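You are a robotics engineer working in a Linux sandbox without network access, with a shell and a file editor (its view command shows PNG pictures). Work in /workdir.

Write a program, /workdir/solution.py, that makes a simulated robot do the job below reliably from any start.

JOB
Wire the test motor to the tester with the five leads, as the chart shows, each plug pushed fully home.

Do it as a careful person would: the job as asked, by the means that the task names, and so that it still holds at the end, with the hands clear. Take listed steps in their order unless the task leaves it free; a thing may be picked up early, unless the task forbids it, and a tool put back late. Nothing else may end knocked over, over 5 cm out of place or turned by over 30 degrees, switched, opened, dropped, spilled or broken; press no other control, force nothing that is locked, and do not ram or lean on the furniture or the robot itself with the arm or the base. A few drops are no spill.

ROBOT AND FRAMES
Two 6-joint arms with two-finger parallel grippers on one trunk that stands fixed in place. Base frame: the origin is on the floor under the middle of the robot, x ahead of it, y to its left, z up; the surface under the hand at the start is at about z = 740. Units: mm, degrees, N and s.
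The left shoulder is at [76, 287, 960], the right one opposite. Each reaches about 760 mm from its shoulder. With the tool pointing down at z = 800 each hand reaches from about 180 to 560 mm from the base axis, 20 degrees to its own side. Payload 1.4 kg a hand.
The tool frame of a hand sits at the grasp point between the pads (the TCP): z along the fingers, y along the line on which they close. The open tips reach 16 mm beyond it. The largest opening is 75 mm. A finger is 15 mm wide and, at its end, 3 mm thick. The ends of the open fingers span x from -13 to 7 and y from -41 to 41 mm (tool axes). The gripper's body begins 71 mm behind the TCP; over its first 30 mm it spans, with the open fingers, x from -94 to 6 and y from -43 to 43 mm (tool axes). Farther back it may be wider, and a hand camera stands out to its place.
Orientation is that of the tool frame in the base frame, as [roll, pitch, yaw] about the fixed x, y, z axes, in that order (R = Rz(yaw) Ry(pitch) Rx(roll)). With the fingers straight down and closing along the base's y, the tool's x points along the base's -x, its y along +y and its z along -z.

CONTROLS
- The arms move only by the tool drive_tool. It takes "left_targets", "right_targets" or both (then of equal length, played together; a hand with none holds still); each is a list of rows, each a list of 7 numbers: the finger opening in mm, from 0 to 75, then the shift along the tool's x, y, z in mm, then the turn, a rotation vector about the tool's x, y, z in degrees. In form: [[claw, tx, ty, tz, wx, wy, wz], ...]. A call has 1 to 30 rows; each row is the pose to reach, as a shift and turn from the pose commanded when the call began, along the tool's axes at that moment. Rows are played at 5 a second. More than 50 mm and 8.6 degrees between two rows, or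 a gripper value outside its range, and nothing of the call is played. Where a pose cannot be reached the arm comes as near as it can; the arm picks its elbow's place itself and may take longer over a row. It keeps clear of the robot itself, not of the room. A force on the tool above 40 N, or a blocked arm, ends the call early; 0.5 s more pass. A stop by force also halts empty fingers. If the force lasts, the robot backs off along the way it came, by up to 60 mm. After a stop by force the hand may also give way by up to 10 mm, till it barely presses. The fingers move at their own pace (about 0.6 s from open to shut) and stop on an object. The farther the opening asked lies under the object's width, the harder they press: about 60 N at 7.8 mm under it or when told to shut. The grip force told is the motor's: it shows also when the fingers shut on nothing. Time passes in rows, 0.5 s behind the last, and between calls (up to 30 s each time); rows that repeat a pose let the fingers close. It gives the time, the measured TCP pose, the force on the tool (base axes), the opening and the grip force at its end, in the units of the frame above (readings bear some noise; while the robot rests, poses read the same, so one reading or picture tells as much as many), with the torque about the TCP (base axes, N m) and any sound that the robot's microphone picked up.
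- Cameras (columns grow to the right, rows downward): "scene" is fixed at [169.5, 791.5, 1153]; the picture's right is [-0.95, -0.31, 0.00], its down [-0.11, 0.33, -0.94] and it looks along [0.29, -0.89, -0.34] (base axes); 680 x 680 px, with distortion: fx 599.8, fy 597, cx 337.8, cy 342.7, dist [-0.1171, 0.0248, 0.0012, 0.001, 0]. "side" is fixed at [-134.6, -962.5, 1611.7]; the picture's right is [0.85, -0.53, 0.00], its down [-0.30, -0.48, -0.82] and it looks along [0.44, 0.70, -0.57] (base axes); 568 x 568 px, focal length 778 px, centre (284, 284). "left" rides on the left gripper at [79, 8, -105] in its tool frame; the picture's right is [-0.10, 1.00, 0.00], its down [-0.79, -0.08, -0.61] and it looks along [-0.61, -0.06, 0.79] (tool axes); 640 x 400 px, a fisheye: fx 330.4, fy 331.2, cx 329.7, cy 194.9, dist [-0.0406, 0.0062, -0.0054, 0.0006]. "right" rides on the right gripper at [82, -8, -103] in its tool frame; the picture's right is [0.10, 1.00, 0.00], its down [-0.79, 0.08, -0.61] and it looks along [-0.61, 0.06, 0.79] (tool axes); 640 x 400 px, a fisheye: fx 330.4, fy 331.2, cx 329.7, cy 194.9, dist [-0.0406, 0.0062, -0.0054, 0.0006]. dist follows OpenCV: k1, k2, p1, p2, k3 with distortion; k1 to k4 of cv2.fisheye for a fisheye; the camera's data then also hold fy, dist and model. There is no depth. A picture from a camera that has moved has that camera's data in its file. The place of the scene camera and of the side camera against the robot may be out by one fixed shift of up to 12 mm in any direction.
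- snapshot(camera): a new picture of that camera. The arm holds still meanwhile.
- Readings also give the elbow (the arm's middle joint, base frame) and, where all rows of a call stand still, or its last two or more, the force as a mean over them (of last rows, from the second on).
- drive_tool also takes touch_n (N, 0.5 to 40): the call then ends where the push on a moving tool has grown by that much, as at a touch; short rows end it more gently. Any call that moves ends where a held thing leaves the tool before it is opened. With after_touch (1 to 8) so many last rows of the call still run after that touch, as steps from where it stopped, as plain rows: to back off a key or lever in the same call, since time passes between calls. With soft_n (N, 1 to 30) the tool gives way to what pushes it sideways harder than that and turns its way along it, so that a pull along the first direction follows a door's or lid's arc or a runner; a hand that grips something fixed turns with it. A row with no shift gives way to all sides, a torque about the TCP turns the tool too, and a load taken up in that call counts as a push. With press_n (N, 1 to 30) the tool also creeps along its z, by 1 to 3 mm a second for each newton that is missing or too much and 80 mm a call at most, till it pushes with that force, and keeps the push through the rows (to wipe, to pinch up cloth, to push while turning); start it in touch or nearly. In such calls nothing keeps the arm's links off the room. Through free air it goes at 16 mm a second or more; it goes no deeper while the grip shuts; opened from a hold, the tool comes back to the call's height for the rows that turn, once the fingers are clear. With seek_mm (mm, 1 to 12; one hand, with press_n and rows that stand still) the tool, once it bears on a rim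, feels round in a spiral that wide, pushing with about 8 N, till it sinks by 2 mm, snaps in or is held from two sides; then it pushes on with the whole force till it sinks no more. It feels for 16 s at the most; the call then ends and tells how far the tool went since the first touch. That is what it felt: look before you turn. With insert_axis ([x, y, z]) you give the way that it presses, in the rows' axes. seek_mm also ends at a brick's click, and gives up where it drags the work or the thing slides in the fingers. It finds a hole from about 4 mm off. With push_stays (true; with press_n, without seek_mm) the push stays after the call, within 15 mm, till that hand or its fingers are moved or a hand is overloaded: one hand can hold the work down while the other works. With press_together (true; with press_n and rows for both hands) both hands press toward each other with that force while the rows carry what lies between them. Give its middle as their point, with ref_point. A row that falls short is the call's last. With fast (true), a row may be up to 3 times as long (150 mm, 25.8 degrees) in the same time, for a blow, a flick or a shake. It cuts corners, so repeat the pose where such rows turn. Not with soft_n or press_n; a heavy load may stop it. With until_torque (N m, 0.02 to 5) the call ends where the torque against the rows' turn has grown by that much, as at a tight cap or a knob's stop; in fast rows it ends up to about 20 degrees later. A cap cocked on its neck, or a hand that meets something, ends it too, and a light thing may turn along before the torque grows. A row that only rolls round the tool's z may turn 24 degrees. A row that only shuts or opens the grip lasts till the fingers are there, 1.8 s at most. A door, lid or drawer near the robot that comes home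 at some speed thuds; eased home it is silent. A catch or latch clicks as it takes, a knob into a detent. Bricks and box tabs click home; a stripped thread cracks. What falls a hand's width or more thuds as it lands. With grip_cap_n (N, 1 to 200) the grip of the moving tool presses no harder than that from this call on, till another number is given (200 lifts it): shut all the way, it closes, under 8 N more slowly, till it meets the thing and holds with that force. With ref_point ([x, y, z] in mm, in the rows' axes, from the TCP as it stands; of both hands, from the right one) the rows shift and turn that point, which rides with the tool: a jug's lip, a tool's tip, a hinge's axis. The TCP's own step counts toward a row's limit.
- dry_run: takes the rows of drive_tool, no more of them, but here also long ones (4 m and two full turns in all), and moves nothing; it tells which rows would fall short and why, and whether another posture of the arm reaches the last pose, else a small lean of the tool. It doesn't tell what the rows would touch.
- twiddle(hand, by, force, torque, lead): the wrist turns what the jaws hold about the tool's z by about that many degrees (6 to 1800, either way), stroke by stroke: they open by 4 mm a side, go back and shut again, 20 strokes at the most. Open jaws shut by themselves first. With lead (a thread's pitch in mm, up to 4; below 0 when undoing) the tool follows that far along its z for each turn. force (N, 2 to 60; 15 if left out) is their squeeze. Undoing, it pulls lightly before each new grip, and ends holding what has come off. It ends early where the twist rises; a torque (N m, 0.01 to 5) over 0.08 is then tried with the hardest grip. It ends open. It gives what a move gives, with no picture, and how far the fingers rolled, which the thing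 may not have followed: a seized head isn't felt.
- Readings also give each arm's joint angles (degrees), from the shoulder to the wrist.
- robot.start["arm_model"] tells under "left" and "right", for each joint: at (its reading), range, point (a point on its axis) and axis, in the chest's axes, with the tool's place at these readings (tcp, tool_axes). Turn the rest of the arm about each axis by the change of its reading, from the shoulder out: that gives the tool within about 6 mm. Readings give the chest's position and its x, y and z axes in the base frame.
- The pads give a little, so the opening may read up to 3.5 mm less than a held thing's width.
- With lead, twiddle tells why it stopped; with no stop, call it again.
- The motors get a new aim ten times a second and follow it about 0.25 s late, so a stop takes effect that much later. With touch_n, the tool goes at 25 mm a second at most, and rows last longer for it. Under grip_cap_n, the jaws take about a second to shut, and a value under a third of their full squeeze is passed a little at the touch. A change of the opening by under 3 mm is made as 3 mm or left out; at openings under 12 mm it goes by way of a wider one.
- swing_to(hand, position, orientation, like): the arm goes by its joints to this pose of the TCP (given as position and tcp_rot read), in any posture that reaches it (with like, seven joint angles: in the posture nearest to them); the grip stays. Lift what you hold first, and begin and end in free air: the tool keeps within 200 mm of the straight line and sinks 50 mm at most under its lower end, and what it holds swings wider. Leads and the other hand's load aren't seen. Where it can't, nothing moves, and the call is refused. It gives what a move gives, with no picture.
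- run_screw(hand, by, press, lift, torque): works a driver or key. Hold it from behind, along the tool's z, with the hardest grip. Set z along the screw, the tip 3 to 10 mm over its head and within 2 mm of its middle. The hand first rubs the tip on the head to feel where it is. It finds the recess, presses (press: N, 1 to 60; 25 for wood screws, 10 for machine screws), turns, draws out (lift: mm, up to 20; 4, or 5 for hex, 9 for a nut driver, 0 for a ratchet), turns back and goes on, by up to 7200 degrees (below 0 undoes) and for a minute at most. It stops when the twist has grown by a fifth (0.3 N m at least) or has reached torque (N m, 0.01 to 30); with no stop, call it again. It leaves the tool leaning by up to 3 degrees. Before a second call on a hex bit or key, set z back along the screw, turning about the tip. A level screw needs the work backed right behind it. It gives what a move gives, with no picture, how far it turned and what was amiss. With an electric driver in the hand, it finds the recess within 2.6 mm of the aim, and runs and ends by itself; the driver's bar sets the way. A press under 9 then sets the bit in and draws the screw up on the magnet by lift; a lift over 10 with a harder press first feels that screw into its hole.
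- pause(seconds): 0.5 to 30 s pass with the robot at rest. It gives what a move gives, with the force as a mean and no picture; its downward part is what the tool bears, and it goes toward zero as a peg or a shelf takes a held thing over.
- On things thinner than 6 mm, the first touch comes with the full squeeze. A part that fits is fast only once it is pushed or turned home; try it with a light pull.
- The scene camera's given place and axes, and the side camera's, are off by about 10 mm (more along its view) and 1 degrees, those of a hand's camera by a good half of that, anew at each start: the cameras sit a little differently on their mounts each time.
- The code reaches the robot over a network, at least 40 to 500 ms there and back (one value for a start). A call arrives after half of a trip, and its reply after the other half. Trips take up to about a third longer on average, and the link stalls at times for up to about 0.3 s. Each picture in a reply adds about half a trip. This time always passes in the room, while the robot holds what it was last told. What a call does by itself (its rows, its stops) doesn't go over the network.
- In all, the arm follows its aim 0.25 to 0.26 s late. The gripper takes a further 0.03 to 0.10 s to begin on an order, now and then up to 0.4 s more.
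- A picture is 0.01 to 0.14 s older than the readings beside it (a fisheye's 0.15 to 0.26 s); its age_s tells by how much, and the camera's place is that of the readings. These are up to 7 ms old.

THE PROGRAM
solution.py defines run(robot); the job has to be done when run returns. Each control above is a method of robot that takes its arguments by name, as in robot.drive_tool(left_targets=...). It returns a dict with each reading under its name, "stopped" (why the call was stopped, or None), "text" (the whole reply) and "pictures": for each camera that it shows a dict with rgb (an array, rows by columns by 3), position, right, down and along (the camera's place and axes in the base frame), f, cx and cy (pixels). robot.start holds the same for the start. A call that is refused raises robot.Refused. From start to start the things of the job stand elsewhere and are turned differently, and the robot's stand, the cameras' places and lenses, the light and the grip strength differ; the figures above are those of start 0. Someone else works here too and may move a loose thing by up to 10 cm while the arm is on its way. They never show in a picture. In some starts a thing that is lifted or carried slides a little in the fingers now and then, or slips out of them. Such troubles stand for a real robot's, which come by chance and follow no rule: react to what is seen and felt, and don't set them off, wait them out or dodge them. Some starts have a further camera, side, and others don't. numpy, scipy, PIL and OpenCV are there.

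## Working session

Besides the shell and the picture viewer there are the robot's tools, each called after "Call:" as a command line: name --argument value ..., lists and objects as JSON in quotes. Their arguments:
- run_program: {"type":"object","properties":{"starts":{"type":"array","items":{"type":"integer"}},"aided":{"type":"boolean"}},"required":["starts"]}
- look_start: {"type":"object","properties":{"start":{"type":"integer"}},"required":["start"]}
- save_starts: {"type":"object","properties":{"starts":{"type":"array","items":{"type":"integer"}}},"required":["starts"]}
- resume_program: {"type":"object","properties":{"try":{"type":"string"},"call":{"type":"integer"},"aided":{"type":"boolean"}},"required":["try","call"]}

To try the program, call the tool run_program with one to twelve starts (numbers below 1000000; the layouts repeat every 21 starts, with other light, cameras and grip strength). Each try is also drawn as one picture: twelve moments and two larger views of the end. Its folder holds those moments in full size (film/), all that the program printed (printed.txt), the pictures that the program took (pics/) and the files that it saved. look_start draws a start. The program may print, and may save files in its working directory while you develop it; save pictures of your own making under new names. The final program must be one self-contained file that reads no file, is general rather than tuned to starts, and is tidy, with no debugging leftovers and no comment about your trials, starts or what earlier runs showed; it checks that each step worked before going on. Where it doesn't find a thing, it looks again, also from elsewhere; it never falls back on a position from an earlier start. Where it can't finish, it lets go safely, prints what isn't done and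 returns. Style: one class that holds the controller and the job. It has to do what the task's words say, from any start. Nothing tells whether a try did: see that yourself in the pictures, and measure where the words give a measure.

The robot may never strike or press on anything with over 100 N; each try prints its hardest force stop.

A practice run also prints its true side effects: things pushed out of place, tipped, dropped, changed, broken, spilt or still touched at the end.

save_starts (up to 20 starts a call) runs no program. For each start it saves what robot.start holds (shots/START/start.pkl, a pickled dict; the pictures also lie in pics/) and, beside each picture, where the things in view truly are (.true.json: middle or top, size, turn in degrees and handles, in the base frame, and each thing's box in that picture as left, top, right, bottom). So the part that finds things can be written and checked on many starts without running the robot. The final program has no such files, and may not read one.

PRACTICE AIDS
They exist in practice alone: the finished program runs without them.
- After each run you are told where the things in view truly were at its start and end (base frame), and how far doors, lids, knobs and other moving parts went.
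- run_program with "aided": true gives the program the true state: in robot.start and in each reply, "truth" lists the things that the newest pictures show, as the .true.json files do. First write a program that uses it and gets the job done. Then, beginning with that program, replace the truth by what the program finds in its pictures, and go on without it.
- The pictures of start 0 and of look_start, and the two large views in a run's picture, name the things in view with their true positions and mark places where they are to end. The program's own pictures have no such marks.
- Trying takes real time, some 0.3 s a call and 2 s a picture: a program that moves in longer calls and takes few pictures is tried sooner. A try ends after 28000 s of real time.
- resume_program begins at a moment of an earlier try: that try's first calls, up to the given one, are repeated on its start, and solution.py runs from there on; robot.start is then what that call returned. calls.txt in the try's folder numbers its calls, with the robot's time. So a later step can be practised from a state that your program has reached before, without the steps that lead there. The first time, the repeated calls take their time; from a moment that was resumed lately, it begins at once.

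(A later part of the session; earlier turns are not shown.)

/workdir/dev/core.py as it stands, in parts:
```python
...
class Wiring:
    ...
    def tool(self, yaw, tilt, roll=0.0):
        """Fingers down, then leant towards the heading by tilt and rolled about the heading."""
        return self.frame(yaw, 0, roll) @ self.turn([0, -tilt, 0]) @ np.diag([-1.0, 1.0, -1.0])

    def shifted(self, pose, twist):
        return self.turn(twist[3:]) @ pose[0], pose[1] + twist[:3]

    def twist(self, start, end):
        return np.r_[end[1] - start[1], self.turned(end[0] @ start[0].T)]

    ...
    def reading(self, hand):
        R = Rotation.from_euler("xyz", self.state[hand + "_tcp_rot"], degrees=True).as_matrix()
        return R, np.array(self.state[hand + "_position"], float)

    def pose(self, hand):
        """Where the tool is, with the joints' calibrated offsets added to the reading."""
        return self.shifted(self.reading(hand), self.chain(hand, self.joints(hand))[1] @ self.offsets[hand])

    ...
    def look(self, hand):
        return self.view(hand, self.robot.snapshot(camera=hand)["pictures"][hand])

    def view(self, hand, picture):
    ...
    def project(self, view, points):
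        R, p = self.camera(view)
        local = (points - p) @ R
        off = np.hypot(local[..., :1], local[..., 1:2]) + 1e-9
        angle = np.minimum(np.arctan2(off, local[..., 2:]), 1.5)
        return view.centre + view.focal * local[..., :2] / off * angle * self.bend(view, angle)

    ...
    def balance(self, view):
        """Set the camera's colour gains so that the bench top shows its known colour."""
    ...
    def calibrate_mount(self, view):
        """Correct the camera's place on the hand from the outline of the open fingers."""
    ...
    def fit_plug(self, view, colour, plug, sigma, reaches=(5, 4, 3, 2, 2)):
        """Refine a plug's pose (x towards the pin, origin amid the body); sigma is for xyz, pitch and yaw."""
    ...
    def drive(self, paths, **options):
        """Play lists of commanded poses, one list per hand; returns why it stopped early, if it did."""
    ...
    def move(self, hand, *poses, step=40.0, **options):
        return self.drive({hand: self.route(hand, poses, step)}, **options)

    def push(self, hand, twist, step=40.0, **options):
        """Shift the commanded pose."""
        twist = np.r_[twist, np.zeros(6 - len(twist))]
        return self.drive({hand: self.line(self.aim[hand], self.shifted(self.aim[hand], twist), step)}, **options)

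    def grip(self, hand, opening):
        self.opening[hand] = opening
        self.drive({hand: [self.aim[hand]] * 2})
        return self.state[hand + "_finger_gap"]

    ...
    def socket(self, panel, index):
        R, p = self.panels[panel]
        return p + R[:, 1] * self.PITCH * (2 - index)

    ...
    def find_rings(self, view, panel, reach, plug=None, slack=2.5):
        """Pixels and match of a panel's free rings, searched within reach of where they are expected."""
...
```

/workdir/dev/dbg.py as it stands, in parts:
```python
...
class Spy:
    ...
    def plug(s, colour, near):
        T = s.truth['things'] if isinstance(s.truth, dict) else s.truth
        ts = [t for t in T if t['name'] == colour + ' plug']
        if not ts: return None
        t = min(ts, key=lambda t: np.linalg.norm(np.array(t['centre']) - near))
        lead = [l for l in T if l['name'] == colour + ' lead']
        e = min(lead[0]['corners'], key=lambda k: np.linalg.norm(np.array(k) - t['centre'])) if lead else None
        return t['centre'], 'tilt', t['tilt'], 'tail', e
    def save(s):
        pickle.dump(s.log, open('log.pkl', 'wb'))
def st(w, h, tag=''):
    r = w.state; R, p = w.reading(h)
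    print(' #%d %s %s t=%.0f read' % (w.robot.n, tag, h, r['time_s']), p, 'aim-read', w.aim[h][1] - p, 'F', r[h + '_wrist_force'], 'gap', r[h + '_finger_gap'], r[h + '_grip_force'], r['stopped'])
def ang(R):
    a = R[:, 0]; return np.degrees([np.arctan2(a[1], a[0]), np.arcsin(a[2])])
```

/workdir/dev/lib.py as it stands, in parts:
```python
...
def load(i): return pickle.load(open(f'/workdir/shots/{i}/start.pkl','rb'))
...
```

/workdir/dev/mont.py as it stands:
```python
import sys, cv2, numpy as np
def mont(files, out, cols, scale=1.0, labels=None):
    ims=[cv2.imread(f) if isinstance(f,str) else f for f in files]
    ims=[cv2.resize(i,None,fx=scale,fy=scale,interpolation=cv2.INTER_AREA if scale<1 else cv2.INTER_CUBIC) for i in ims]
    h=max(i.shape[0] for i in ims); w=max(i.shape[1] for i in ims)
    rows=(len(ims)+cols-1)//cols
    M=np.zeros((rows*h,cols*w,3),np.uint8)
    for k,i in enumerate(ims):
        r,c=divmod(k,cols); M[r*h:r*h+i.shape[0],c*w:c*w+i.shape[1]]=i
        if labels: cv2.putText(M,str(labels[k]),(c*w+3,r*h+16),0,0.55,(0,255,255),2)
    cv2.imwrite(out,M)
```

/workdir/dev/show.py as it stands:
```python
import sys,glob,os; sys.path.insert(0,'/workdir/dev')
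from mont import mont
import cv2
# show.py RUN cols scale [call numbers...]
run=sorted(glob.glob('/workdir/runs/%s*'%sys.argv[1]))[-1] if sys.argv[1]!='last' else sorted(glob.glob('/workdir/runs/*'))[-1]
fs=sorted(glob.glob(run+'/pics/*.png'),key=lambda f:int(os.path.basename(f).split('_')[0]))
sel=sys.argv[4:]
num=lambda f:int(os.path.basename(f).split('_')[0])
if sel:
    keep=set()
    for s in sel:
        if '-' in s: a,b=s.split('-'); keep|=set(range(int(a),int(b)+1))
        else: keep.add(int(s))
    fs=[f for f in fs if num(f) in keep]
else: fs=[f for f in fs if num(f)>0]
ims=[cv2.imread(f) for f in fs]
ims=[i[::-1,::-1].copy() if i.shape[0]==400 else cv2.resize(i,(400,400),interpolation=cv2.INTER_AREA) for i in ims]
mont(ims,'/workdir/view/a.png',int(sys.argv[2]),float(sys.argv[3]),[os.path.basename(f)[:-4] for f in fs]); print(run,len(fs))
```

```bash
cd /workdir && sed -n '/^def run/,$p' runs/006_start0/solution.py; cat runs/006_start0/calls.txt | cut -c1-200; cat runs/006_start0/printed.txt | cut -c1-220 | head -50; python3 dev/show.py 006 3 0.8
```

```text
def run(robot):
    robot=Spy(robot); w=Wiring(robot); A=np.array
    for h in w.HANDS:
        v=w.view(h,robot.start['pictures'][h]); w.balance(v); print(w.calibrate_mount(v), w.mount[h][1])
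    for h,colour,pos,yaw in (('left','yellow',A([409,344,746.5]),86),('right','blue',A([429,-446,746.5]),-77)):
        plug=(w.frame(yaw),pos); w.opening[h]=32
        def target(plug,lift):
            y=ang(plug[0])[0]; R=w.tool(y,38)
            return R, plug[1]-w.frame(y)[:,0]*7+[0,0,lift-6.5]-R@w.FINGERTIP
        w.move(h,target(plug,120),target(plug,45)); st(w,h)
        for lift in (22,10):
            v=w.look(h); c=w.lying_plugs(v,colour); print([(round(s,2),p[1],ang(p[0])) for s,p in c])
            plug,f=w.fit_plug(v,colour,c[0][1],(10,5,10,2,10)); print('fit',plug[1],ang(plug[0]),f.mean(),robot.plug(colour,plug[1]))
            w.push(h,w.twist(w.pose(h),target(plug,lift))); st(w,h)
        v=w.look(h); plug,f=w.fit_plug(v,colour,plug,(10,5,10,2,10)); print('fit',plug[1],ang(plug[0]),f.mean())
        w.push(h,[0,0,-30],step=4,touch_n=3); st(w,h,'touch'); print(w.state['text'][:400])
        R,p=w.pose(h); print('fingertip',p+R@w.FINGERTIP)
        v=w.look(h); plug,f=w.fit_plug(v,colour,plug,(10,5,10,2,10)); print('fit',plug[1],ang(plug[0]),f.mean())
        w.push(h,[0,0,0]); st(w,h,'hold')
        w.grip(h,0); st(w,h,'grip')
        w.push(h,[0,0,60]); st(w,h,'lift')
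        v=w.look(h); R,p=w.pose(h); F=R@w.tool(0,38).T
        plug=(F,p+R@w.FINGERTIP+F@[7,0,6.5]); plug,f=w.fit_plug(v,colour,plug,(5,2,4,5,2))
        print('held',F.T@(plug[1]-p-R@w.FINGERTIP),ang(F.T@plug[0]),f.mean(),plug[1],ang(plug[0]),robot.plug(colour,plug[1]))
    robot.save()
1 4.4 s drive_tool
2 4.7 s snapshot
3 6.1 s drive_tool
4 6.5 s snapshot
5 7.9 s drive_tool
6 8.3 s snapshot
7 10.2 s drive_tool
8 10.6 s snapshot
9 11.9 s drive_tool
10 13.4 s drive_tool
11 14.7 s drive_tool
12 15.1 s snapshot
13 19.3 s drive_tool
14 19.6 s snapshot
15 21.1 s drive_tool
16 21.5 s snapshot
17 23.1 s drive_tool
18 23.5 s snapshot
19 25.5 s drive_tool
20 25.9 s snapshot
21 27.2 s drive_tool
22 28.8 s drive_tool
23 30.0 s drive_tool
24 30.5 s snapshot
0.7446808510638298 [ 74.    2.5 -99.6]
0.6595744680851063 [  76.9   -3.9 -110.7]
 #1  left t=4 read [408.4 329.1 807.7] aim-read [-0.2  3.2 -6.1] F [-0.5, -1.0, 1.6] gap 32.5 0.1 None
[(np.float32(1.0), array([405.9, 333.8, 746.5]), array([80.,  0.]))]
fit [405.2 340.3 742.6] [84.7 -1.4] 0.8833333333333333 ([409.0, 346.0, 746.0], 'tilt', 90, 'tail', [407.0, 319.0, 746.0])
 #3  left t=6 read [405.1 328.6 774.9] aim-read [-1.2  3.3 -6.3] F [0.6, 0.5, 0.5] gap 32.5 0.0 None
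[(np.float32(1.0), array([405.1, 328.2, 746.5]), array([80.,  0.]))]
fit [404.8 337.5 743.2] [84.3 -0.8] 0.8666666666666667 ([409.0, 346.0, 746.0], 'tilt', 90, 'tail', [407.0, 319.0, 746.0])
 #5  left t=8 read [403.4 327.  762.8] aim-read [-0.9  2.1 -5.8] F [1.0, -0.4, 0.6] gap 32.5 0.0 None
fit [404.8 338.9 742.7] [84.  -1.7] 0.8833333333333333
 #7 touch left t=10 read [403.2 327.5 755.2] aim-read [0. 0. 0.] F [-1.3, -0.4, 0.0] gap 32.3 0.0 stopped in row 4 (left hand): the force on the tool changed by as much as was asked; the commanded pose now lies on the ro
time_s: 10.2
left_position: [403.2, 327.5, 755.2]
left_tcp_rot: [-179.9, 38.0, -95.2]
left_wrist_force: [-1.3, -0.4, 0.0]
left_torque: [-0.03, 0.0, 0.01]
left_finger_gap: 32.3
left_grip_force: 0.0
left_joint angles: [6.7, 35.3, 0.0, 116.6, 29.2, 128.0, 92.0]
left_elbow: [232.1, 280.0, 1175.0]
right_position: [290.2, -169.7, 1025.2]
right_tcp_rot: [-180.0, 0.9, -179.8]
right_wrist_force: [0.9, 0.2,
fingertip [403.7 332.2 738.6]
fit [404.3 340.4 742.9] [84.5 -1.6] 0.85
 #9 hold left t=12 read [403.6 327.5 755.6] aim-read [-0.4  0.  -0.4] F [-0.2, -0.6, -0.1] gap 32.5 0.0 None
 #10 grip left t=13 read [403.4 328.1 755.5] aim-read [-0.2 -0.6 -0.3] F [-0.3, -0.1, -0.1] gap 11.5 60.1 None
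 #11 lift left t=15 read [399.2 327.5 809.2] aim-read [4. 0. 6.] F [0.0, 0.5, -2.3] gap 11.5 59.9 None
held [ 9.5 -0.2  3.6] [-0.6 -2.3] 0.7166666666666667 [400.5 341.8 796.2] [84. -2.] ([405.0, 347.0, 800.0], 'tilt', 90, 'tail', [403.0, 320.0, 800.0])
 #13  right t=19 read [ 429.3 -431.7  806.1] aim-read [-2.9 -2.9 -4.5] F [0.1, 0.1, 0.5] gap 32.5 0.1 None
[(np.float32(1.0), array([ 433.9, -464. ,  746.5]), array([-80.,   0.]))]
fit [ 433.  -453.1  751. ] [-77.7   2.6] 0.9 ([429.0, -448.0, 746.0], 'tilt', 90, 'tail', [423.0, -421.0, 746.0])
 #15  right t=21 read [ 426.4 -440.8  779.8] aim-read [ 1.2 -3.7 -1.2] F [1.1, -0.4, -0.1] gap 32.5 0.1 None
[(np.float32(1.0), array([ 431.2, -462.8,  746.5]), array([-80.,   0.])), (np.float32(0.86), array([ 429.8, -449.8,  746.5]), array([110.,   0.]))]
fit [ 430.5 -453.6  750.1] [-77.6   3.5] 0.8833333333333333 ([429.0, -448.0, 746.0], 'tilt', 90, 'tail', [423.0, -421.0, 746.0])
 #17  right t=23 read [ 429.4 -442.6  773.1] aim-read [-0.2 -3.3 -4.1] F [-0.1, 0.6, 0.0] gap 32.5 0.0 None
fit [ 429.7 -452.1  750.3] [-77.6   4.3] 0.75
 #19 touch right t=26 read [ 431.1 -443.9  764.5] aim-read [0. 0. 0.] F [1.3, 0.1, 1.8] gap 32.5 0.1 stopped in row 5 (right hand): the force on the tool changed by as much as was asked; the commanded pose now lies on th
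time_s: 25.5
left_position: [400.4, 327.6, 809.4]
left_tcp_rot: [178.9, 38.3, -96.1]
left_wrist_force: [-0.4, 0.5, 0.3]
left_torque: [0.02, -0.01, 0.0]
left_finger_gap: 11.5
left_grip_force: 59.6
left_joint angles: [6.9, 27.4, 0.0, 113.8, 40.9, 128.3, 92.0]
left_elbow: [200.2, 282.9, 1193.9]
right_position: [431.1, -443.9, 764.5]
right_tcp_rot: [179.7, 38.4, 101.9]
right_wrist_force: [1.3, 0.1, 1.
/workdir/runs/006_start0 10
```

View /workdir/start0/pics/000_scene.png

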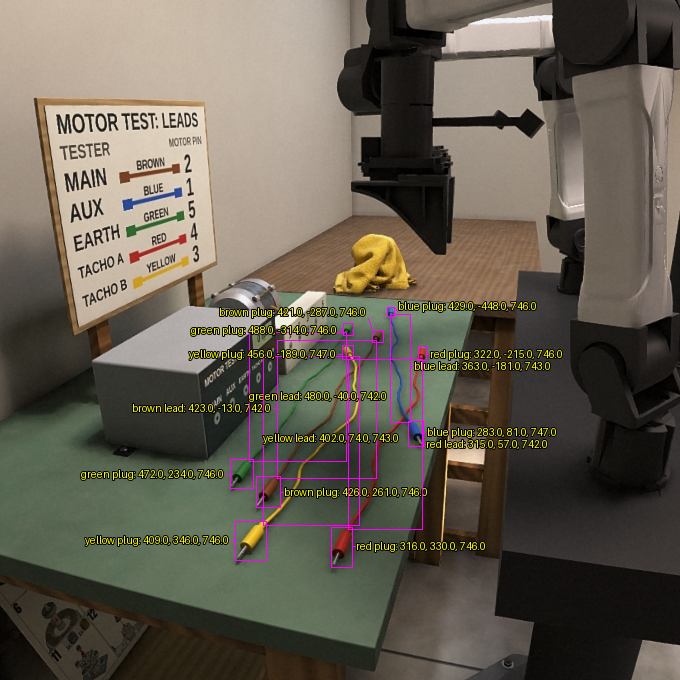

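View /workdir/view/a.png

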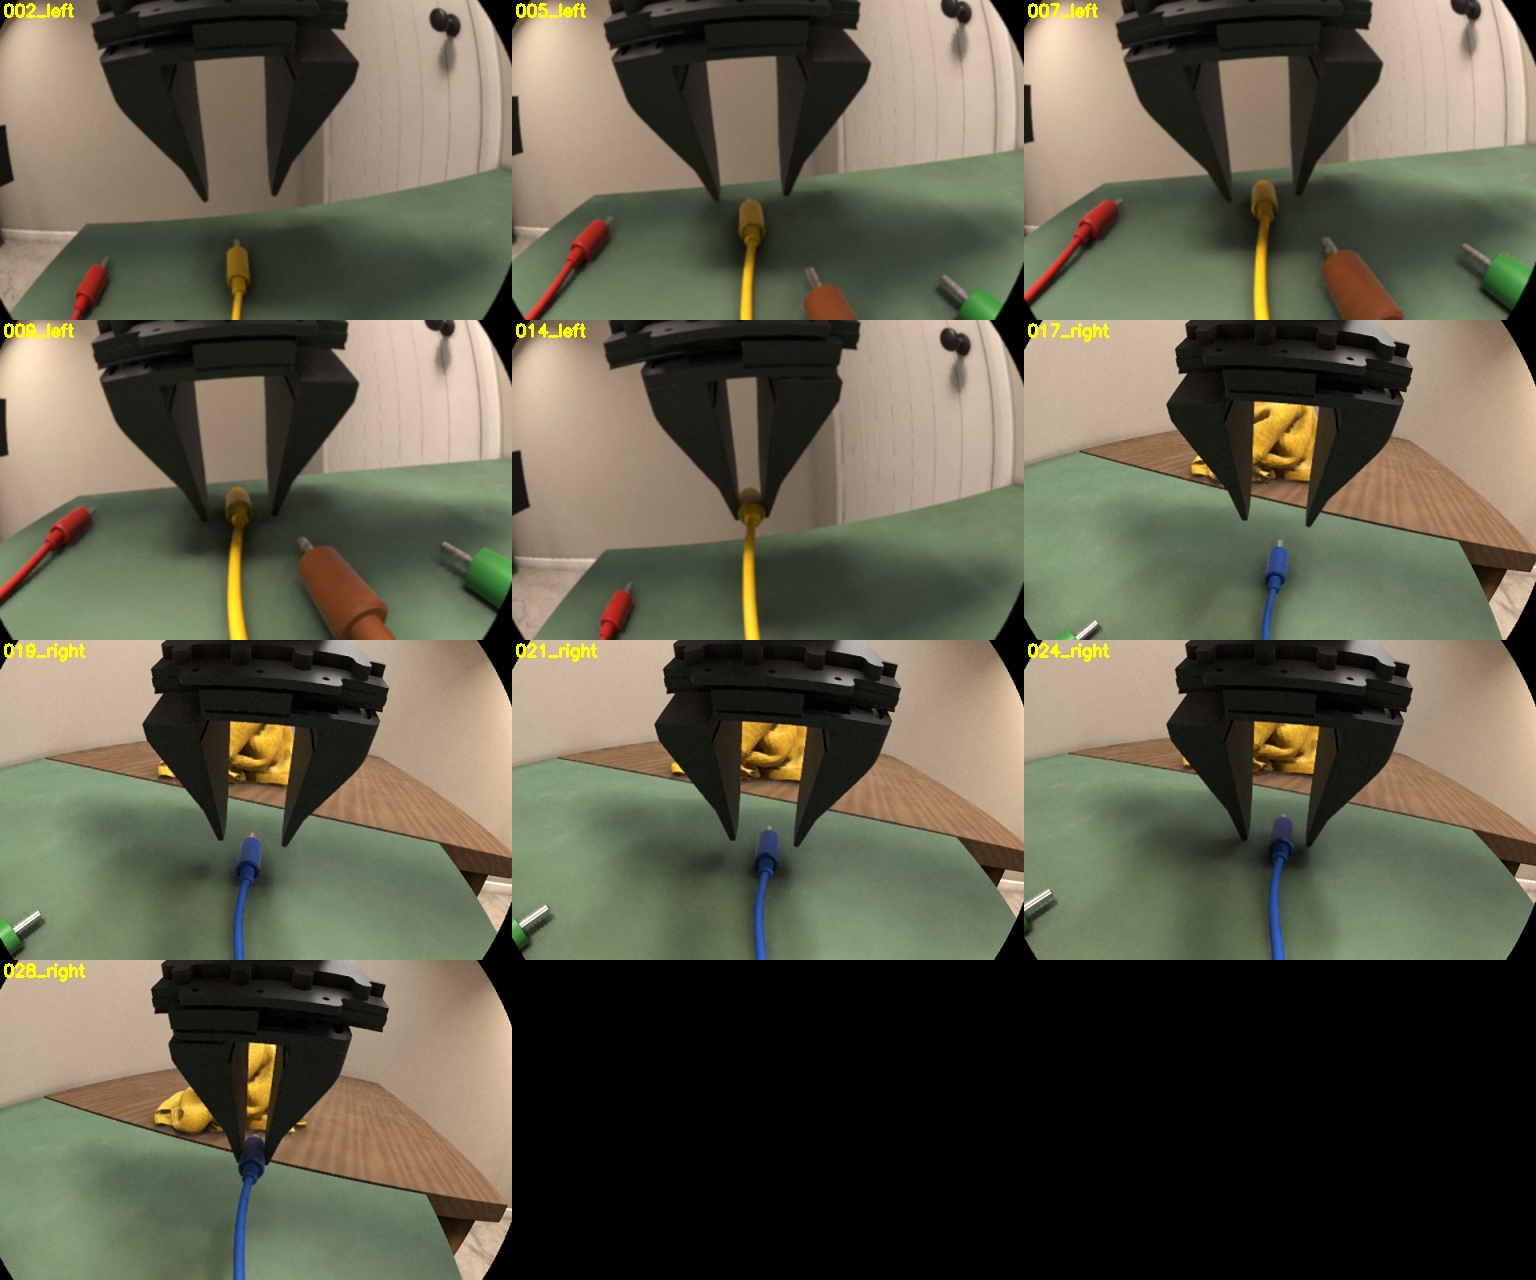

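```bash
cd /workdir && python3 - <<'E'
import re
s=open('dev/core.py').read()
s+='''
    def locate(self, view, reach, plug=None):
        """Correct a view's tool pose by the rings that it shows; returns how many it used."""
        start, seen = view.tool, {}
        for panel in self.panels:
            held = plug and self.compose(view.tool, plug)
            rings = self.find_rings(view, panel, reach, held, slack=reach / 4 + 1)
            seen.update({(panel, index): pixel for index, (pixel, _) in rings.items()})
        if len(seen) < 2:
            return {}
        points = np.array([self.socket(*key) for key in seen])
        sigma = np.array([6, 6, 6, 1.0, 0.7, 1.0])

        def misses(x):
            view.tool = self.shifted(start, x * sigma)
            miss = (self.project(view, points) - list(seen.values())).ravel() / 0.3
            return np.r_[x, miss / (1 + (miss / 3) ** 2) ** 0.25]

        r = misses(least_squares(misses, np.zeros(6)).x)
        return dict(zip(seen, r[6:].reshape(-1, 2) * 0.3))

    @staticmethod
    def compose(outer, inner):
        return outer[0] @ inner[0], outer[1] + outer[0] @ inner[1]

    @staticmethod
    def inverse(pose):
        return pose[0].T, -pose[0].T @ pose[1]
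'''
open('dev/core.py','w').write(s)
E
cat > dev/exp.py <<'E'
def run(robot):
    A=np.array
    s0=pickle.load(open('/workdir/shots/0/start.pkl','rb')); now=robot.start
    robot=Spy(robot); robot.start=s0; w=Wiring(robot)
    for h in w.HANDS:
        v=w.view(h,s0['pictures'][h]); w.balance(v); w.calibrate_mount(v)
    w.state=now; w.aim={h:w.reading(h) for h in w.HANDS}; w.opening=dict(left=0,right=0)
    w.panels={'tester':(np.eye(3),A([531.5,87,785.])),'motor':(np.eye(3),A([531.5,-187,785.]))}
    for h,colour,panel,idx in (('left','yellow','tester',4),('right','blue','motor',0)):
        F=w.tool(0,38).T; held=(F,w.FINGERTIP+F@[9.5,0,3.6])
        S=w.socket(panel,idx)
        def target(off,dz=0): return w.compose((np.eye(3),S-[31+off,0,-dz]),w.inverse(held))
        w.move(h,target(70,60),target(30)); st(w,h)
        bias=np.zeros(6)
        for off in (20,10,10,10):
            v=w.look(h); t0=v.tool; v.tool=w.shifted(v.tool,bias)
            pl,f=w.fit_plug(v,colour,w.compose(v.tool,held),(3,1,2,3,1)); held=w.compose(w.inverse(v.tool),pl)
            seen=w.locate(v,14,held); bias=w.twist(t0,v.tool); pl=w.compose(v.tool,held)
            print('held',F.T@(held[1]-w.FINGERTIP),ang(F.T@held[0]),'%.2f'%f.mean(),'bias',bias,{k[0][0]+str(k[1]):r for k,r in seen.items()})
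            print('  tip-S',pl[1]+31*pl[0][:,0]-S,ang(pl[0]),'centre+2',pl[1]+2*pl[0][:,0],robot.plug(colour,pl[1]))
            w.push(h,w.twist(v.tool,target(off))); st(w,h)
        v=w.look(h); t0=v.tool; v.tool=w.shifted(v.tool,bias); seen=w.locate(v,6,held); pl=w.compose(v.tool,held)
        print('  tip-S',pl[1]+31*pl[0][:,0]-S,ang(pl[0]))
        w.drive({h:[w.aim[h]]*5},press_n=20,seek_mm=5,insert_axis=held[0][:,0].tolist()); st(w,h,'seek'); print(w.state['text'][-700:])
        v=w.look(h); v.tool=w.shifted(v.tool,bias); seen=w.locate(v,6,held); pl=w.compose(v.tool,held)
        print('  tip-S',pl[1]+31*pl[0][:,0]-S,ang(pl[0]),robot.plug(colour,pl[1]))
        w.aim[h]=w.reading(h); w.grip(h,30); w.push(h,[-40,0,30]); v=w.look(h); print(robot.plug(colour,pl[1]))
        w.push(h,[-100,120 if h=='left' else -120,120])
    robot.snapshot(camera='scene')
    robot.save()
E
cat dev/core.py dev/dbg.py dev/exp.py > solution.py
```

```text
(no output)
```

Call:
resume_program --try "006_start0" --call 23 --aided true

```text
start 0: the program ran to its end; ended at 98 s after 33 calls; force stops 0; side effects: none; picture: runs/008_start0/film.png
truly, at the start (base frame, mm): brown lead middle [423.0, -13.0, 742.0]; brown plug middle [426.0, 261.0, 746.0], turned -20.0 degrees; brown plug middle [421.0, -287.0, 746.0], turned -18.0 degrees; blue lead middle [363.0, -181.0, 743.0]; blue plug middle [283.0, 81.0, 747.0], turned -167.0 degrees; blue plug middle [429.0, -448.0, 746.0], turned 7.0 degrees; green lead middle [480.0, -40.0, 742.0]; green plug middle [472.0, 234.0, 746.0], turned -4.0 degrees; green plug middle [488.0, -314.0, 746.0], turned -166.0 degrees; red lead middle [315.0, 57.0, 742.0]; red plug middle [316.0, 330.0, 746.0], turned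 -149.0 degrees; red plug middle [322.0, -215.0, 746.0], turned 2.0 degrees; yellow lead middle [402.0, 74.0, 743.0]; yellow plug middle [409.0, 346.0, 746.0], turned -158.0 degrees; yellow plug middle [456.0, -189.0, 747.0], turned 122.0 degrees
truly, at the end (base frame, mm): brown lead middle [423.0, -13.0, 742.0]; brown plug middle [426.0, 261.0, 746.0], turned -19.0 degrees; brown plug middle [420.0, -287.0, 747.0], turned -1.0 degrees; blue lead middle [367.0, -117.0, 747.0]; blue plug middle [267.0, 100.0, 747.0], turned -160.0 degrees; blue plug middle [493.0, -94.0, 748.0], turned 168.0 degrees; green lead middle [480.0, -40.0, 742.0]; green plug middle [472.0, 234.0, 746.0], turned -6.0 degrees; green plug middle [488.0, -314.0, 746.0], turned -165.0 degrees; red lead middle [313.0, 57.0, 742.0]; red plug middle [316.0, 330.0, 746.0], turned -127.0 degrees; red plug middle [322.0, -215.0, 747.0], turned 4.0 degrees; yellow lead middle [374.0, -33.0, 749.0]; yellow plug middle [497.0, -23.0, 748.0], turned -73.0 degrees; yellow plug middle [467.0, -186.0, 747.0], turned -142.0 degrees
[-0.5,  0.1]), 'm2': array([0.1, 0.1]), 'm3': array([0.2, 0. ]), 'm4': array([0.2, 0.1])}
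  tip-S [-16.9   2.    5.7] [0.5 4.6] centre+2 [485.7 -95.2 788.4] ([485.0, -96.0, 792.0], 'tilt', 90, 'tail', [458.0, -96.0, 791.0])
 #21  right t=74 read [486.6 -88.7 808.8] aim-read [-5.3  2.8 -9.2] F [-2.6, -1.0, 0.2] gap 11.5 59.8 None
held [1.3 0.5 2.8] [-0.1  3.7] 0.47 bias [-1.2 -8.6 -7.8 -1.3  0.2  2.2] {'t0': array([-0.5,  0. ]), 't1': array([-0.3, -0. ]), 't2': array([0.1, 0. ]), 't3': array([0.6, 0.1]), 't4': array([1. , 0.1]), 'm0': array([-0.6, -0.8]), 'm1': array([-0.3,  0.1]), 'm2': array([0.1, 0.1]), 'm3': array([0.2, 0. ]), 'm4': array([0.1, 0. ])}
  tip-S [-10.2   0.2   1. ] [-0.1 -1.1] centre+2 [492.3 -96.8 786.6] ([492.0, -97.0, 789.0], 'tilt', 85, 'tail', [465.0, -97.0, 792.0])
 #23  right t=76 read [487.2 -88.4 807.1] aim-read [-5.9  2.3 -9.2] F [0.2, 1.3, 0.2] gap 11.5 60.1 None
held [1.1 0.6 3.1] [0.4 4. ] 0.53 bias [-1.2 -9.  -8.9 -1.4  0.2  2.2] {'t0': array([-0.5, -0. ]), 't1': array([-0.3,  0. ]), 't2': array([ 0. , -0.1]), 't3': array([0.6, 0. ]), 't4': array([1.1, 0.1]), 'm0': array([-0.4, -0.3]), 'm1': array([-0.5,  0. ]), 'm2': array([0.1, 0.1]), 'm3': array([0.2, 0. ]), 'm4': array([ 0.2, -0. ])}
  tip-S [-9.7  0.4 -0.8] [ 0.3 -0.1] centre+2 [492.8 -96.7 784.2] ([493.0, -97.0, 787.0], 'tilt', 86, 'tail', [466.0, -97.0, 789.0])
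 #25  right t=78 read [487.1 -88.4 806.8] aim-read [-6.2  2.1 -8.2] F [-0.1, 0.0, 0.2] gap 11.5 60.3 None
  tip-S [-9.7  0.3 -0.9] [ 0.3 -0.2]
 #27 seek right t=91 read [506.3 -91.4 810.9] aim-read [-25.4   5.1 -12.3] F [-7.6, 2.4, 2.2] gap 11.5 60.3 None
]
left_finger_gap: 30.6
left_grip_force: 0.0
left_joint angles: [39.0, 2.9, 0.0, 123.0, 20.4, 110.5, 30.6]
left_elbow: [86.0, 278.9, 1224.1]
right_position: [506.3, -91.4, 810.9]
right_tcp_rot: [-178.8, 25.2, 179.6]
right_wrist_force: [-7.6, 2.4, 2.2]
right_mean force: [-8.61, -0.07, 4.07]
right_torque: [-0.02, 0.01, 0.02]
right_finger_gap: 11.5
right_grip_force: 60.3
right_joint angles: [27.1, 44.9, 0.0, 81.8, 31.1, 102.4, 25.3]
right_elbow: [243.9, -205.8, 1146.9]
right joints allow a turn about the tool's z of: [90.0, -140.0]
the right tool went since the first touch: [4.4, -0.4, 3.7]
chest position: [-0.2, 0.0, 960.0]
chest axes: [[1.0, 0.0, 0.0003], [0.0, 1.0, 0.0], [-0.0003, 0.0, 1.0]]
  tip-S [ 3.6  0.5 -1. ] [ 1.5 -8.9] ([506.0, -97.0, 791.0], 'tilt', 77, 'tail', [480.0, -98.0, 798.0])
([493.0, -94.0, 748.0], 'tilt', 81, 'tail', [482.0, -118.0, 752.0])
```

```bash
cd /workdir && sed -e "s/bias.*{.*}//" runs/008_start0/printed.txt | grep -v "^left_\|^right_\|^chest" | cut -c1-200; python3 dev/show.py 008 3 0.8; ls runs/008_start0/pics
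```

```text
 #1  left t=34 read [453.    0.4 800.3] aim-read [ 3.3 -3.4 -2.3] F [-2.7, 1.8, 0.9] gap 11.5 59.3 None
held [10.  -0.2  3.2] [ 0.1 -0.3] 0.88 
  tip-S [-33.1  11.2   1.4] [ 4.1 -0.2] centre+2 [469.4   6.2 786.5] ([470.0, 6.0, 786.0], 'tilt', 88, 'tail', [347.0, 59.0, 743.0])
 #3  left t=36 read [465.2  -7.2 798.4] aim-read [ 4.  -3.4 -1.9] F [-2.5, 1.2, -0.2] gap 11.5 60.7 None
held [ 9.6 -0.2  3.2] [ 0.2 -0.9] 0.82 
  tip-S [-20.7   1.4  -1.9] [-0.4 -0.8] centre+2 [481.8  -1.3 783.5] ([482.0, -3.0, 784.0], 'tilt', 88, 'tail', [455.0, -3.0, 785.0])
 #5  left t=38 read [474.2 -11.  800.3] aim-read [ 5.5 -1.3 -2.6] F [-1.4, 1.9, 0.1] gap 11.5 60.2 None
held [ 9.8 -0.3  3.2] [-0.  -0.6] 0.82 
  tip-S [-11.1  -3.    0.6] [-0.4  0.5] centre+2 [491.4  -5.8 785.3] ([491.0, -7.0, 786.0], 'tilt', 88, 'tail', [464.0, -7.0, 786.0])
 #7  left t=40 read [479.1 -10.  802. ] aim-read [ 1.8  0.2 -4.4] F [-1.0, 0.4, 1.0] gap 11.5 60.1 None
held [ 9.8 -0.3  3.1] [-0.1 -0.9] 0.82 
  tip-S [-6.1 -1.6  2. ] [-0.   0.2] centre+2 [496.4  -4.6 786.9] ([496.0, -6.0, 787.0], 'tilt', 88, 'tail', [469.0, -6.0, 788.0])
 #9  left t=42 read [477.2  -9.7 801.4] aim-read [-0.2  1.4 -5.6] F [-0.5, 0.7, 1.0] gap 11.5 59.8 None
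  tip-S [-7.3 -0.3  1. ] [-0.  -0.1]
 #11 seek left t=61 read [488.5 -22.4 787. ] aim-read [-11.5  14.1   8.8] F [-9.4, 1.9, 7.0] gap 11.5 59.9 None
r_gap: 11.5
left joints allow a turn about the tool's z of: [150.0, -80.0]
the left tool went since the first touch: [1.0, -11.0, -5.9]
  tip-S [ -1.4 -14.2 -17.6] [-1.3 -7.3] ([501.0, -18.0, 771.0], 'tilt', 81, 'tail', [475.0, -17.0, 775.0])
([494.0, -22.0, 749.0], 'tilt', 77, 'tail', [469.0, -30.0, 755.0])
 #17  right t=71 read [ 457.3 -101.2  806.6] aim-read [-1.   4.2 -8.6] F [-2.9, -1.3, 0.0] gap 11.5 60.5 None
held [3.8 0.5 1.1] [-0.5  1. ] 0.38 
  tip-S [-36.8 -12.   -3.6] [1.9 1.3] centre+2 [ 465.7 -109.9  780.8] ([465.0, -110.0, 787.0], 'tilt', 90, 'tail', [438.0, -111.0, 786.0])
 #19  right t=73 read [478.2 -87.4 811.8] aim-read [-4.8  3.3 -9.4] F [-2.4, -0.7, 0.2] gap 11.5 59.9 None
held [1.8 0.6 2.9] [-0.1  4.5] 0.60 
  tip-S [-16.9   2.    5.7] [0.5 4.6] centre+2 [485.7 -95.2 788.4] ([485.0, -96.0, 792.0], 'tilt', 90, 'tail', [458.0, -96.0, 791.0])
 #21  right t=74 read [486.6 -88.7 808.8] aim-read [-5.3  2.8 -9.2] F [-2.6, -1.0, 0.2] gap 11.5 59.8 None
held [1.3 0.5 2.8] [-0.1  3.7] 0.47 
  tip-S [-10.2   0.2   1. ] [-0.1 -1.1] centre+2 [492.3 -96.8 786.6] ([492.0, -97.0, 789.0], 'tilt', 85, 'tail', [465.0, -97.0, 792.0])
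 #23  right t=76 read [487.2 -88.4 807.1] aim-read [-5.9  2.3 -9.2] F [0.2, 1.3, 0.2] gap 11.5 60.1 None
held [1.1 0.6 3.1] [0.4 4. ] 0.53 
  tip-S [-9.7  0.4 -0.8] [ 0.3 -0.1] centre+2 [492.8 -96.7 784.2] ([493.0, -97.0, 787.0], 'tilt', 86, 'tail', [466.0, -97.0, 789.0])
 #25  right t=78 read [487.1 -88.4 806.8] aim-read [-6.2  2.1 -8.2] F [-0.1, 0.0, 0.2] gap 11.5 60.3 None
  tip-S [-9.7  0.3 -0.9] [ 0.3 -0.2]
 #27 seek right t=91 read [506.3 -91.4 810.9] aim-read [-25.4   5.1 -12.3] F [-7.6, 2.4, 2.2] gap 11.5 60.3 None
]
right joints allow a turn about the tool's z of: [90.0, -140.0]
the right tool went since the first touch: [4.4, -0.4, 3.7]
  tip-S [ 3.6  0.5 -1. ] [ 1.5 -8.9] ([506.0, -97.0, 791.0], 'tilt', 77, 'tail', [480.0, -98.0, 798.0])
([493.0, -94.0, 748.0], 'tilt', 81, 'tail', [482.0, -118.0, 752.0])
/workdir/runs/008_start0 15
031_left.json
031_left.png
033_left.json
033_left.png
035_left.json
035_left.png
038_left.json
038_left.png
040_left.json
040_left.png
043_left.json
043_left.png
046_left.json
046_left.png
050_right.json
050_right.png
053_right.json
053_right.png
055_right.json
055_right.png
057_right.json
057_right.png
060_right.json
060_right.png
063_right.json
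063_right.png
066_right.json
066_right.png
069_scene.json
069_scene.png
```

View /workdir/view/a.png

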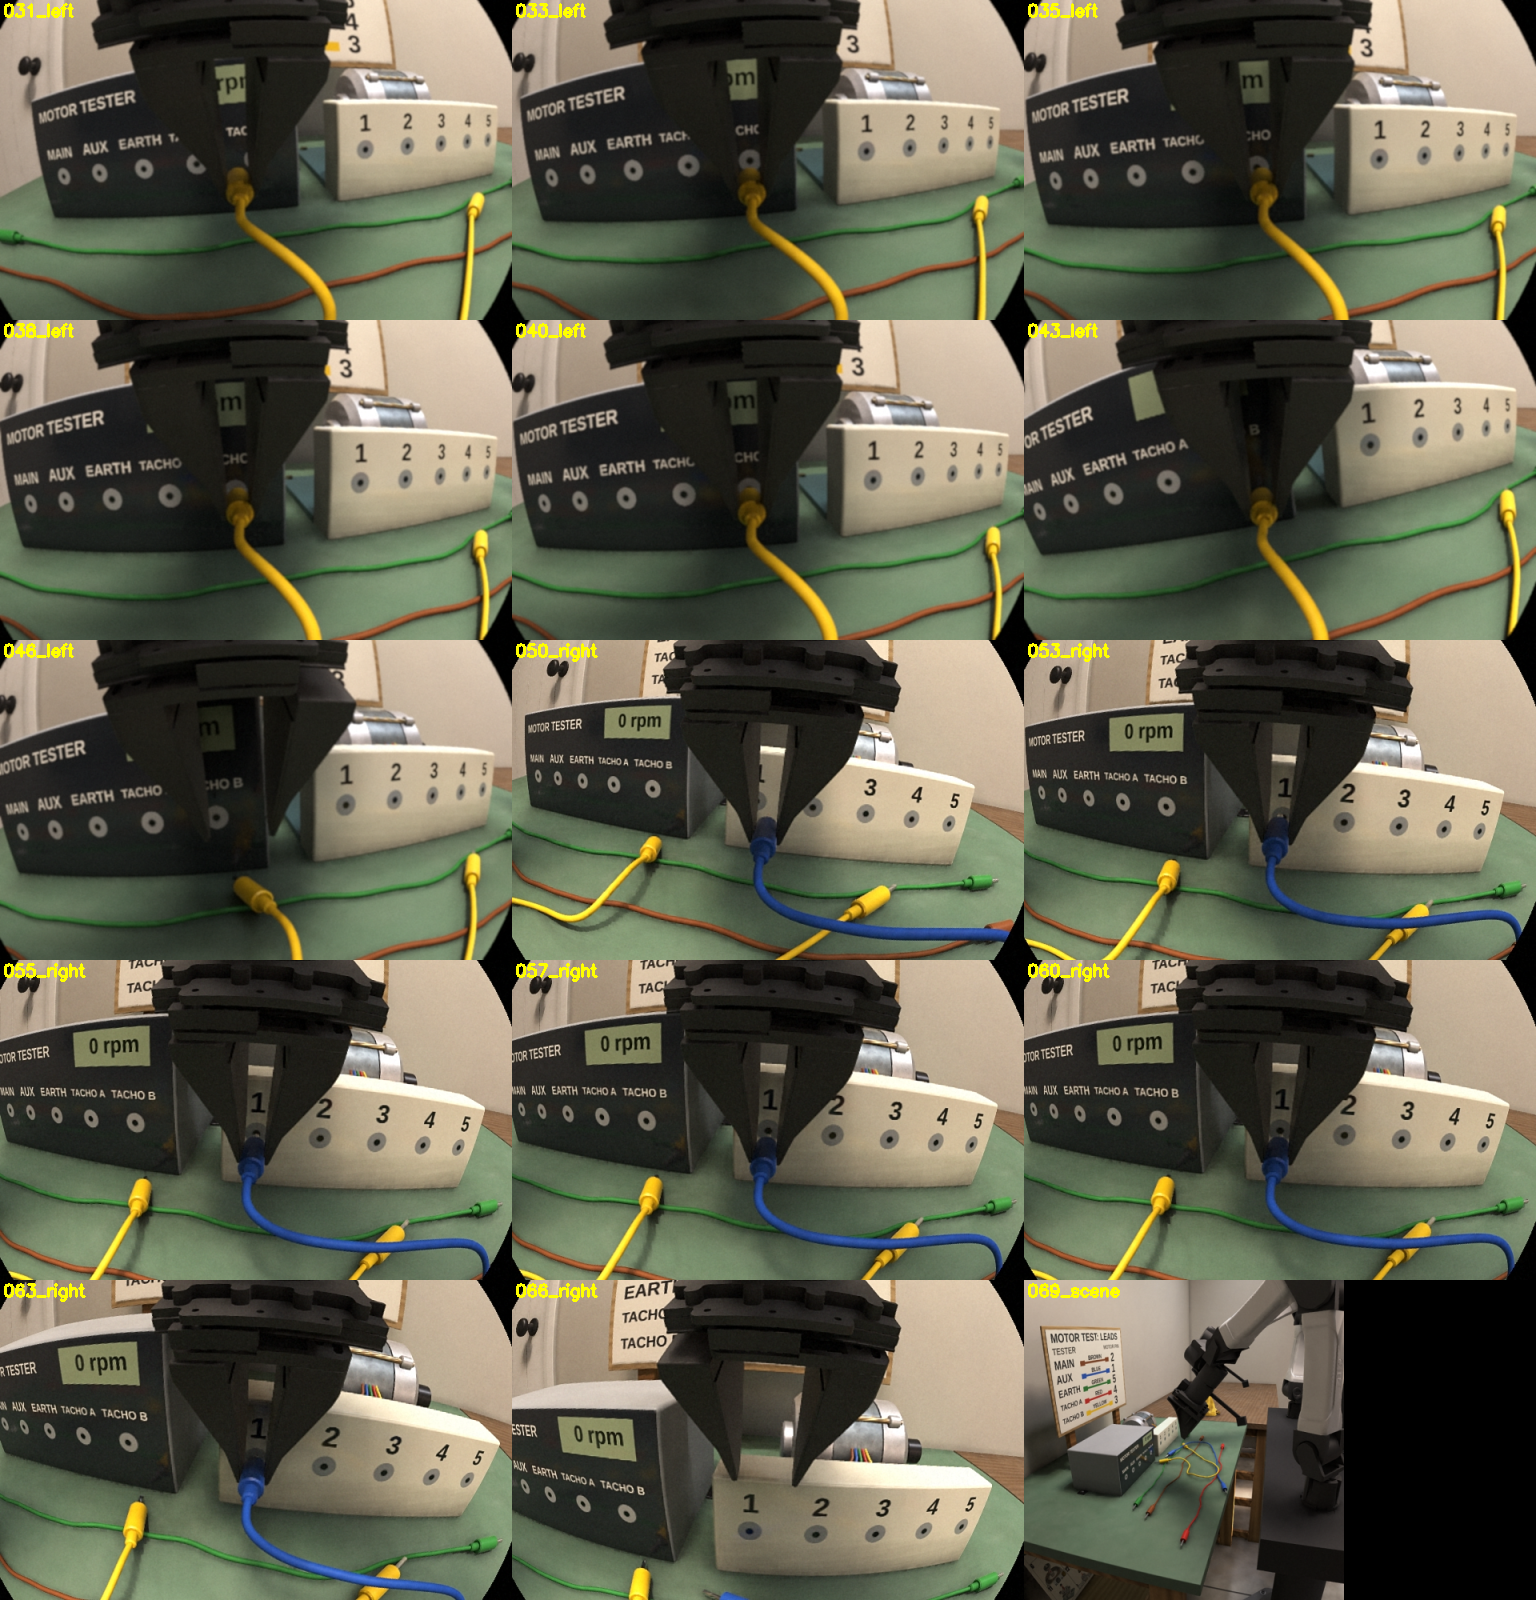

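```bash
cd /workdir && cat > dev/dbg.py <<'E'


import pickle, time, copy, glob
np.set_printoptions(precision=1, suppress=True, linewidth=170)
A = np.array
class Spy:
    def __init__(s, robot):
        s.r = robot; s.start = robot.start; s.Refused = robot.Refused; s.n = 0; s.log = []; s.truth = robot.start.get('truth'); s.w = None; s.ck = {}
    def __getattr__(s, name):
        def call(**k):
            if s.w is not None: aim = copy.deepcopy(s.w.aim)
            r = getattr(s.r, name)(**k); s.n += 1
            if 'truth' in r and r['truth']: s.truth = r['truth']
            s.log.append((s.n, name, k, {a: b for a, b in r.items() if a != 'pictures'}, aim if s.w is not None else None))
            return r
        return call
    def mark(s, tag, **extra):
        d = {k: v for k, v in s.w.__dict__.items() if k not in ('robot', 'sightings') and not callable(v)}
        d['state'] = {k: v for k, v in d['state'].items() if k != 'pictures'}
        s.ck[s.n] = pickle.dumps((d, extra)); print('MARK', s.n, tag)
    def restore(s, run, n):
        d, extra = pickle.loads(pickle.load(open('/workdir/runs/%s/ck.pkl' % run, 'rb'))[n])
        w = Wiring.__new__(Wiring); w.__dict__.update(d); w.robot = s; w.sightings = []; s.w = w; s.n = n
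        return w, extra
    def plug(s, colour, near):
        if not s.truth: return None
        T = s.truth['things'] if isinstance(s.truth, dict) else s.truth
        ts = [t for t in T if t['name'] == colour + ' plug']
        if not ts: return None
        t = min(ts, key=lambda t: np.linalg.norm(np.array(t['centre']) - near))
        return t['centre'], t['tilt']
    def save(s):
        pickle.dump(s.log, open('log.pkl', 'wb')); pickle.dump(s.ck, open('ck.pkl', 'wb'))
def st(w, h, tag=''):
    r = w.state; R, p = w.reading(h)
    print(' #%d %s %s t=%.0f read' % (w.robot.n, tag, h[0], r['time_s']), p, 'aim-read', w.aim[h][1] - p, 'F', r.get(h + '_mean force', r[h + '_wrist_force']), 'gap', r[h + '_finger_gap'], (r['stopped'] or '')[:60], r.get('sound') or '')
def ang(R):
    a = R[:, 0]; return np.degrees([np.arctan2(a[1], a[0]), np.arcsin(a[2])])
E
cat > dev/exp.py <<'E'
def run(robot):
    s0=pickle.load(open('/workdir/shots/0/start.pkl','rb')); now=robot.start
    robot=Spy(robot); robot.start=s0; w=Wiring(robot); robot.w=w; robot.n=23
    for h in w.HANDS:
        v=w.view(h,s0['pictures'][h]); w.balance(v); w.calibrate_mount(v)
    w.state=now; w.aim={h:w.reading(h) for h in w.HANDS}; w.opening=dict(left=0,right=0)
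    w.panels={'tester':(np.eye(3),A([531.5,86.2,785.])),'motor':(np.eye(3),A([531.5,-187,785.]))}
    for h in w.HANDS:
        R,p=w.reading(h); p=p+[0,0,30]
        w.state=robot.swing_to(hand=h,position=p.tolist(),orientation=Rotation.from_matrix(R).as_euler('xyz',degrees=True).tolist()); w.aim[h]=(R,p); st(w,h,'swing')
    print(w.state['text'][-300:])
    h,colour,panel,idx='left','yellow','tester',4
    F=w.tool(0,38).T; held=(F,w.FINGERTIP+F@[9.8,0,3.2])
    S=w.socket(panel,idx)
    def target(off,dz=0,dy=0): return w.compose((np.eye(3),S-[31+off,-dy,-dz]),w.inverse(held))
    w.move(h,target(70,60),target(20)); st(w,h)
    v=w.look(h); t0=v.tool; w.locate(v,14,held); bias=w.twist(t0,v.tool)
    robot.mark('standoff',held=held,bias=bias)
    w.push(h,w.twist(v.tool,target(3,0,18)))
    for d in [(3,0,0)]*10+[(0,3,0)]*3+[(0,-3,0)]*6+[(0,3,0)]*3+[(-3,0,0)]*10:
        w.drive({h:[w.shifted(w.aim[h],np.r_[d,0,0,0])]*3}); st(w,h)
        if w.state['stopped']: break
    robot.save()
E
cat dev/core.py dev/dbg.py dev/exp.py > solution.py
```

```text
(no output)
```

Call:
resume_program --try "006_start0" --call 23 --aided true

```text
start 0: the program ran to its end; ended at 87 s after 37 calls; force stops 0; side effects: mt blue lead b is still touched; mt yellow lead a is still touched; picture: runs/009_start0/film.png
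truly, at the start (base frame, mm): brown lead middle [423.0, -13.0, 742.0]; brown plug middle [426.0, 261.0, 746.0], turned -20.0 degrees; brown plug middle [421.0, -287.0, 746.0], turned -18.0 degrees; blue lead middle [363.0, -181.0, 743.0]; blue plug middle [283.0, 81.0, 747.0], turned -167.0 degrees; blue plug middle [429.0, -448.0, 746.0], turned 7.0 degrees; green lead middle [480.0, -40.0, 742.0]; green plug middle [472.0, 234.0, 746.0], turned -4.0 degrees; green plug middle [488.0, -314.0, 746.0], turned -166.0 degrees; red lead middle [315.0, 57.0, 742.0]; red plug middle [316.0, 330.0, 746.0], turned -149.0 degrees; red plug middle [322.0, -215.0, 746.0], turned 2.0 degrees; yellow lead middle [402.0, 74.0, 743.0]; yellow plug middle [409.0, 346.0, 746.0], turned -158.0 degrees; yellow plug middle [456.0, -189.0, 747.0], turned 122.0 degrees
truly, at the end (base frame, mm): brown lead middle [423.0, -13.0, 742.0]; brown plug middle [426.0, 261.0, 746.0], turned -20.0 degrees; brown plug middle [421.0, -287.0, 746.0], turned -20.0 degrees; blue lead middle [362.0, -188.0, 766.0]; blue plug middle [287.0, 72.0, 747.0], turned -165.0 degrees; blue plug middle [426.0, -447.0, 825.0], turned 176.0 degrees; green lead middle [480.0, -40.0, 742.0]; green plug middle [472.0, 234.0, 746.0], turned -4.0 degrees; green plug middle [488.0, -314.0, 746.0], turned -166.0 degrees; red lead middle [315.0, 57.0, 742.0]; red plug middle [316.0, 330.0, 746.0], turned -140.0 degrees; red plug middle [322.0, -215.0, 746.0], turned 1.0 degrees; yellow lead middle [391.0, -34.0, 753.0]; yellow plug middle [500.0, 14.0, 771.0], turned 9.0 degrees; yellow plug middle [465.0, -182.0, 747.0], turned -137.0 degrees; yellow t-shirt middle [525.0, -686.0, 775.0], its own corners (two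 of the hem, then the upper outer ends) [[530.0, -606.0, 742.0], [548.0, -682.0, 741.0], [427.0, -703.0, 741.0], [598.0, -626.0, 743.0]], the middle of its top edge [472.0, -778.0, 742.0], 17% lying open
5 792.3] aim-read [19.7 -0.8  5. ] F [-5.61, 1.47, 0.48] gap 11.5  
 #36  l t=51 read [486.8   6.4 790.8] aim-read [22.4 -0.7  6.5] F [-6.47, 1.7, 0.78] gap 11.5  
 #37  l t=52 read [487.2   6.2 790.4] aim-read [25.  -0.5  6.9] F [-6.69, 1.61, 1.01] gap 11.5  
 #38  l t=54 read [487.8   5.7 788.3] aim-read [27.4 -0.   9. ] F [-6.95, 1.32, 1.29] gap 11.5  
 #39  l t=55 read [487.9   5.9 788.2] aim-read [27.3  2.8  9.1] F [-5.57, -0.06, 1.17] gap 11.5  
 #40  l t=57 read [488.3   6.5 787.9] aim-read [26.9  5.2  9.4] F [-4.0, -1.35, 0.9] gap 11.5  
 #41  l t=58 read [488.5   7.  787.6] aim-read [26.7  7.7  9.7] F [-5.09, -2.4, 3.25] gap 11.5  
 #42  l t=60 read [488.3   6.8 787.6] aim-read [26.9  4.9  9.7] F [-6.28, -0.6, 2.39] gap 11.5  
 #43  l t=61 read [488.1   6.5 787.5] aim-read [27.1  2.2  9.8] F [-7.17, 0.62, 1.94] gap 11.5  
 #44  l t=63 read [487.9   6.2 787.5] aim-read [27.3 -0.5  9.8] F [-6.75, 1.56, 0.99] gap 11.5  
 #45  l t=64 read [487.9   6.  787.6] aim-read [27.3 -3.3  9.7] F [-8.25, 2.35, 1.11] gap 11.5  
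 #46  l t=66 read [487.9   5.5 787.7] aim-read [27.3 -5.8  9.6] F [-7.47, 3.38, 1.41] gap 11.5  
 #47  l t=67 read [487.7   4.8 787.8] aim-read [27.5 -8.1  9.5] F [-6.96, 3.08, 1.43] gap 11.5  
 #48  l t=69 read [487.8   4.9 787.7] aim-read [27.4 -5.2  9.6] F [-6.41, 1.54, 1.93] gap 11.5  
 #49  l t=70 read [488.    5.1 787.9] aim-read [27.2 -2.4  9.4] F [-5.38, 0.14, 2.4] gap 11.5  
 #50  l t=72 read [488.1   5.3 787.8] aim-read [27.1  0.4  9.5] F [-4.62, -1.42, 3.78] gap 11.5  
 #51  l t=73 read [487.9   5.2 786.9] aim-read [24.3  0.5 10.4] F [-4.1, -1.04, 2.7] gap 11.5  
 #52  l t=75 read [487.9   5.3 785.9] aim-read [21.3  0.4 11.4] F [-3.42, -1.1, 2.88] gap 11.5  
 #53  l t=76 read [487.3   5.1 784.7] aim-read [18.9  0.6 12.6] F [-1.93, -1.24, 1.71] gap 11.5  
 #54  l t=78 read [487.1   4.9 784.2] aim-read [16.1  0.8 13.1] F [-1.65, -1.53, 0.92] gap 11.5  
 #55  l t=79 read [487.    5.  783.5] aim-read [13.2  0.7 13.8] F [-0.14, -1.33, -0.32] gap 11.5  
 #56  l t=81 read [486.5   5.1 783.1] aim-read [10.7  0.6 14.2] F [0.64, -1.22, -1.02] gap 11.5  
 #57  l t=82 read [485.5   6.2 784.4] aim-read [ 8.7 -0.5 12.9] F [1.06, -1.37, -0.57] gap 11.5  
 #58  l t=84 read [484.8   6.8 786.2] aim-read [ 6.4 -1.1 11.1] F [1.09, -1.33, -0.52] gap 11.5  
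 #59  l t=85 read [484.2   7.4 787.3] aim-read [ 4.  -1.7 10. ] F [1.84, -1.01, -0.56] gap 11.5  
 #60  l t=87 read [483.    8.3 787.9] aim-read [ 2.2 -2.6  9.4] F [1.49, -1.17, -0.68] gap 11.5
```

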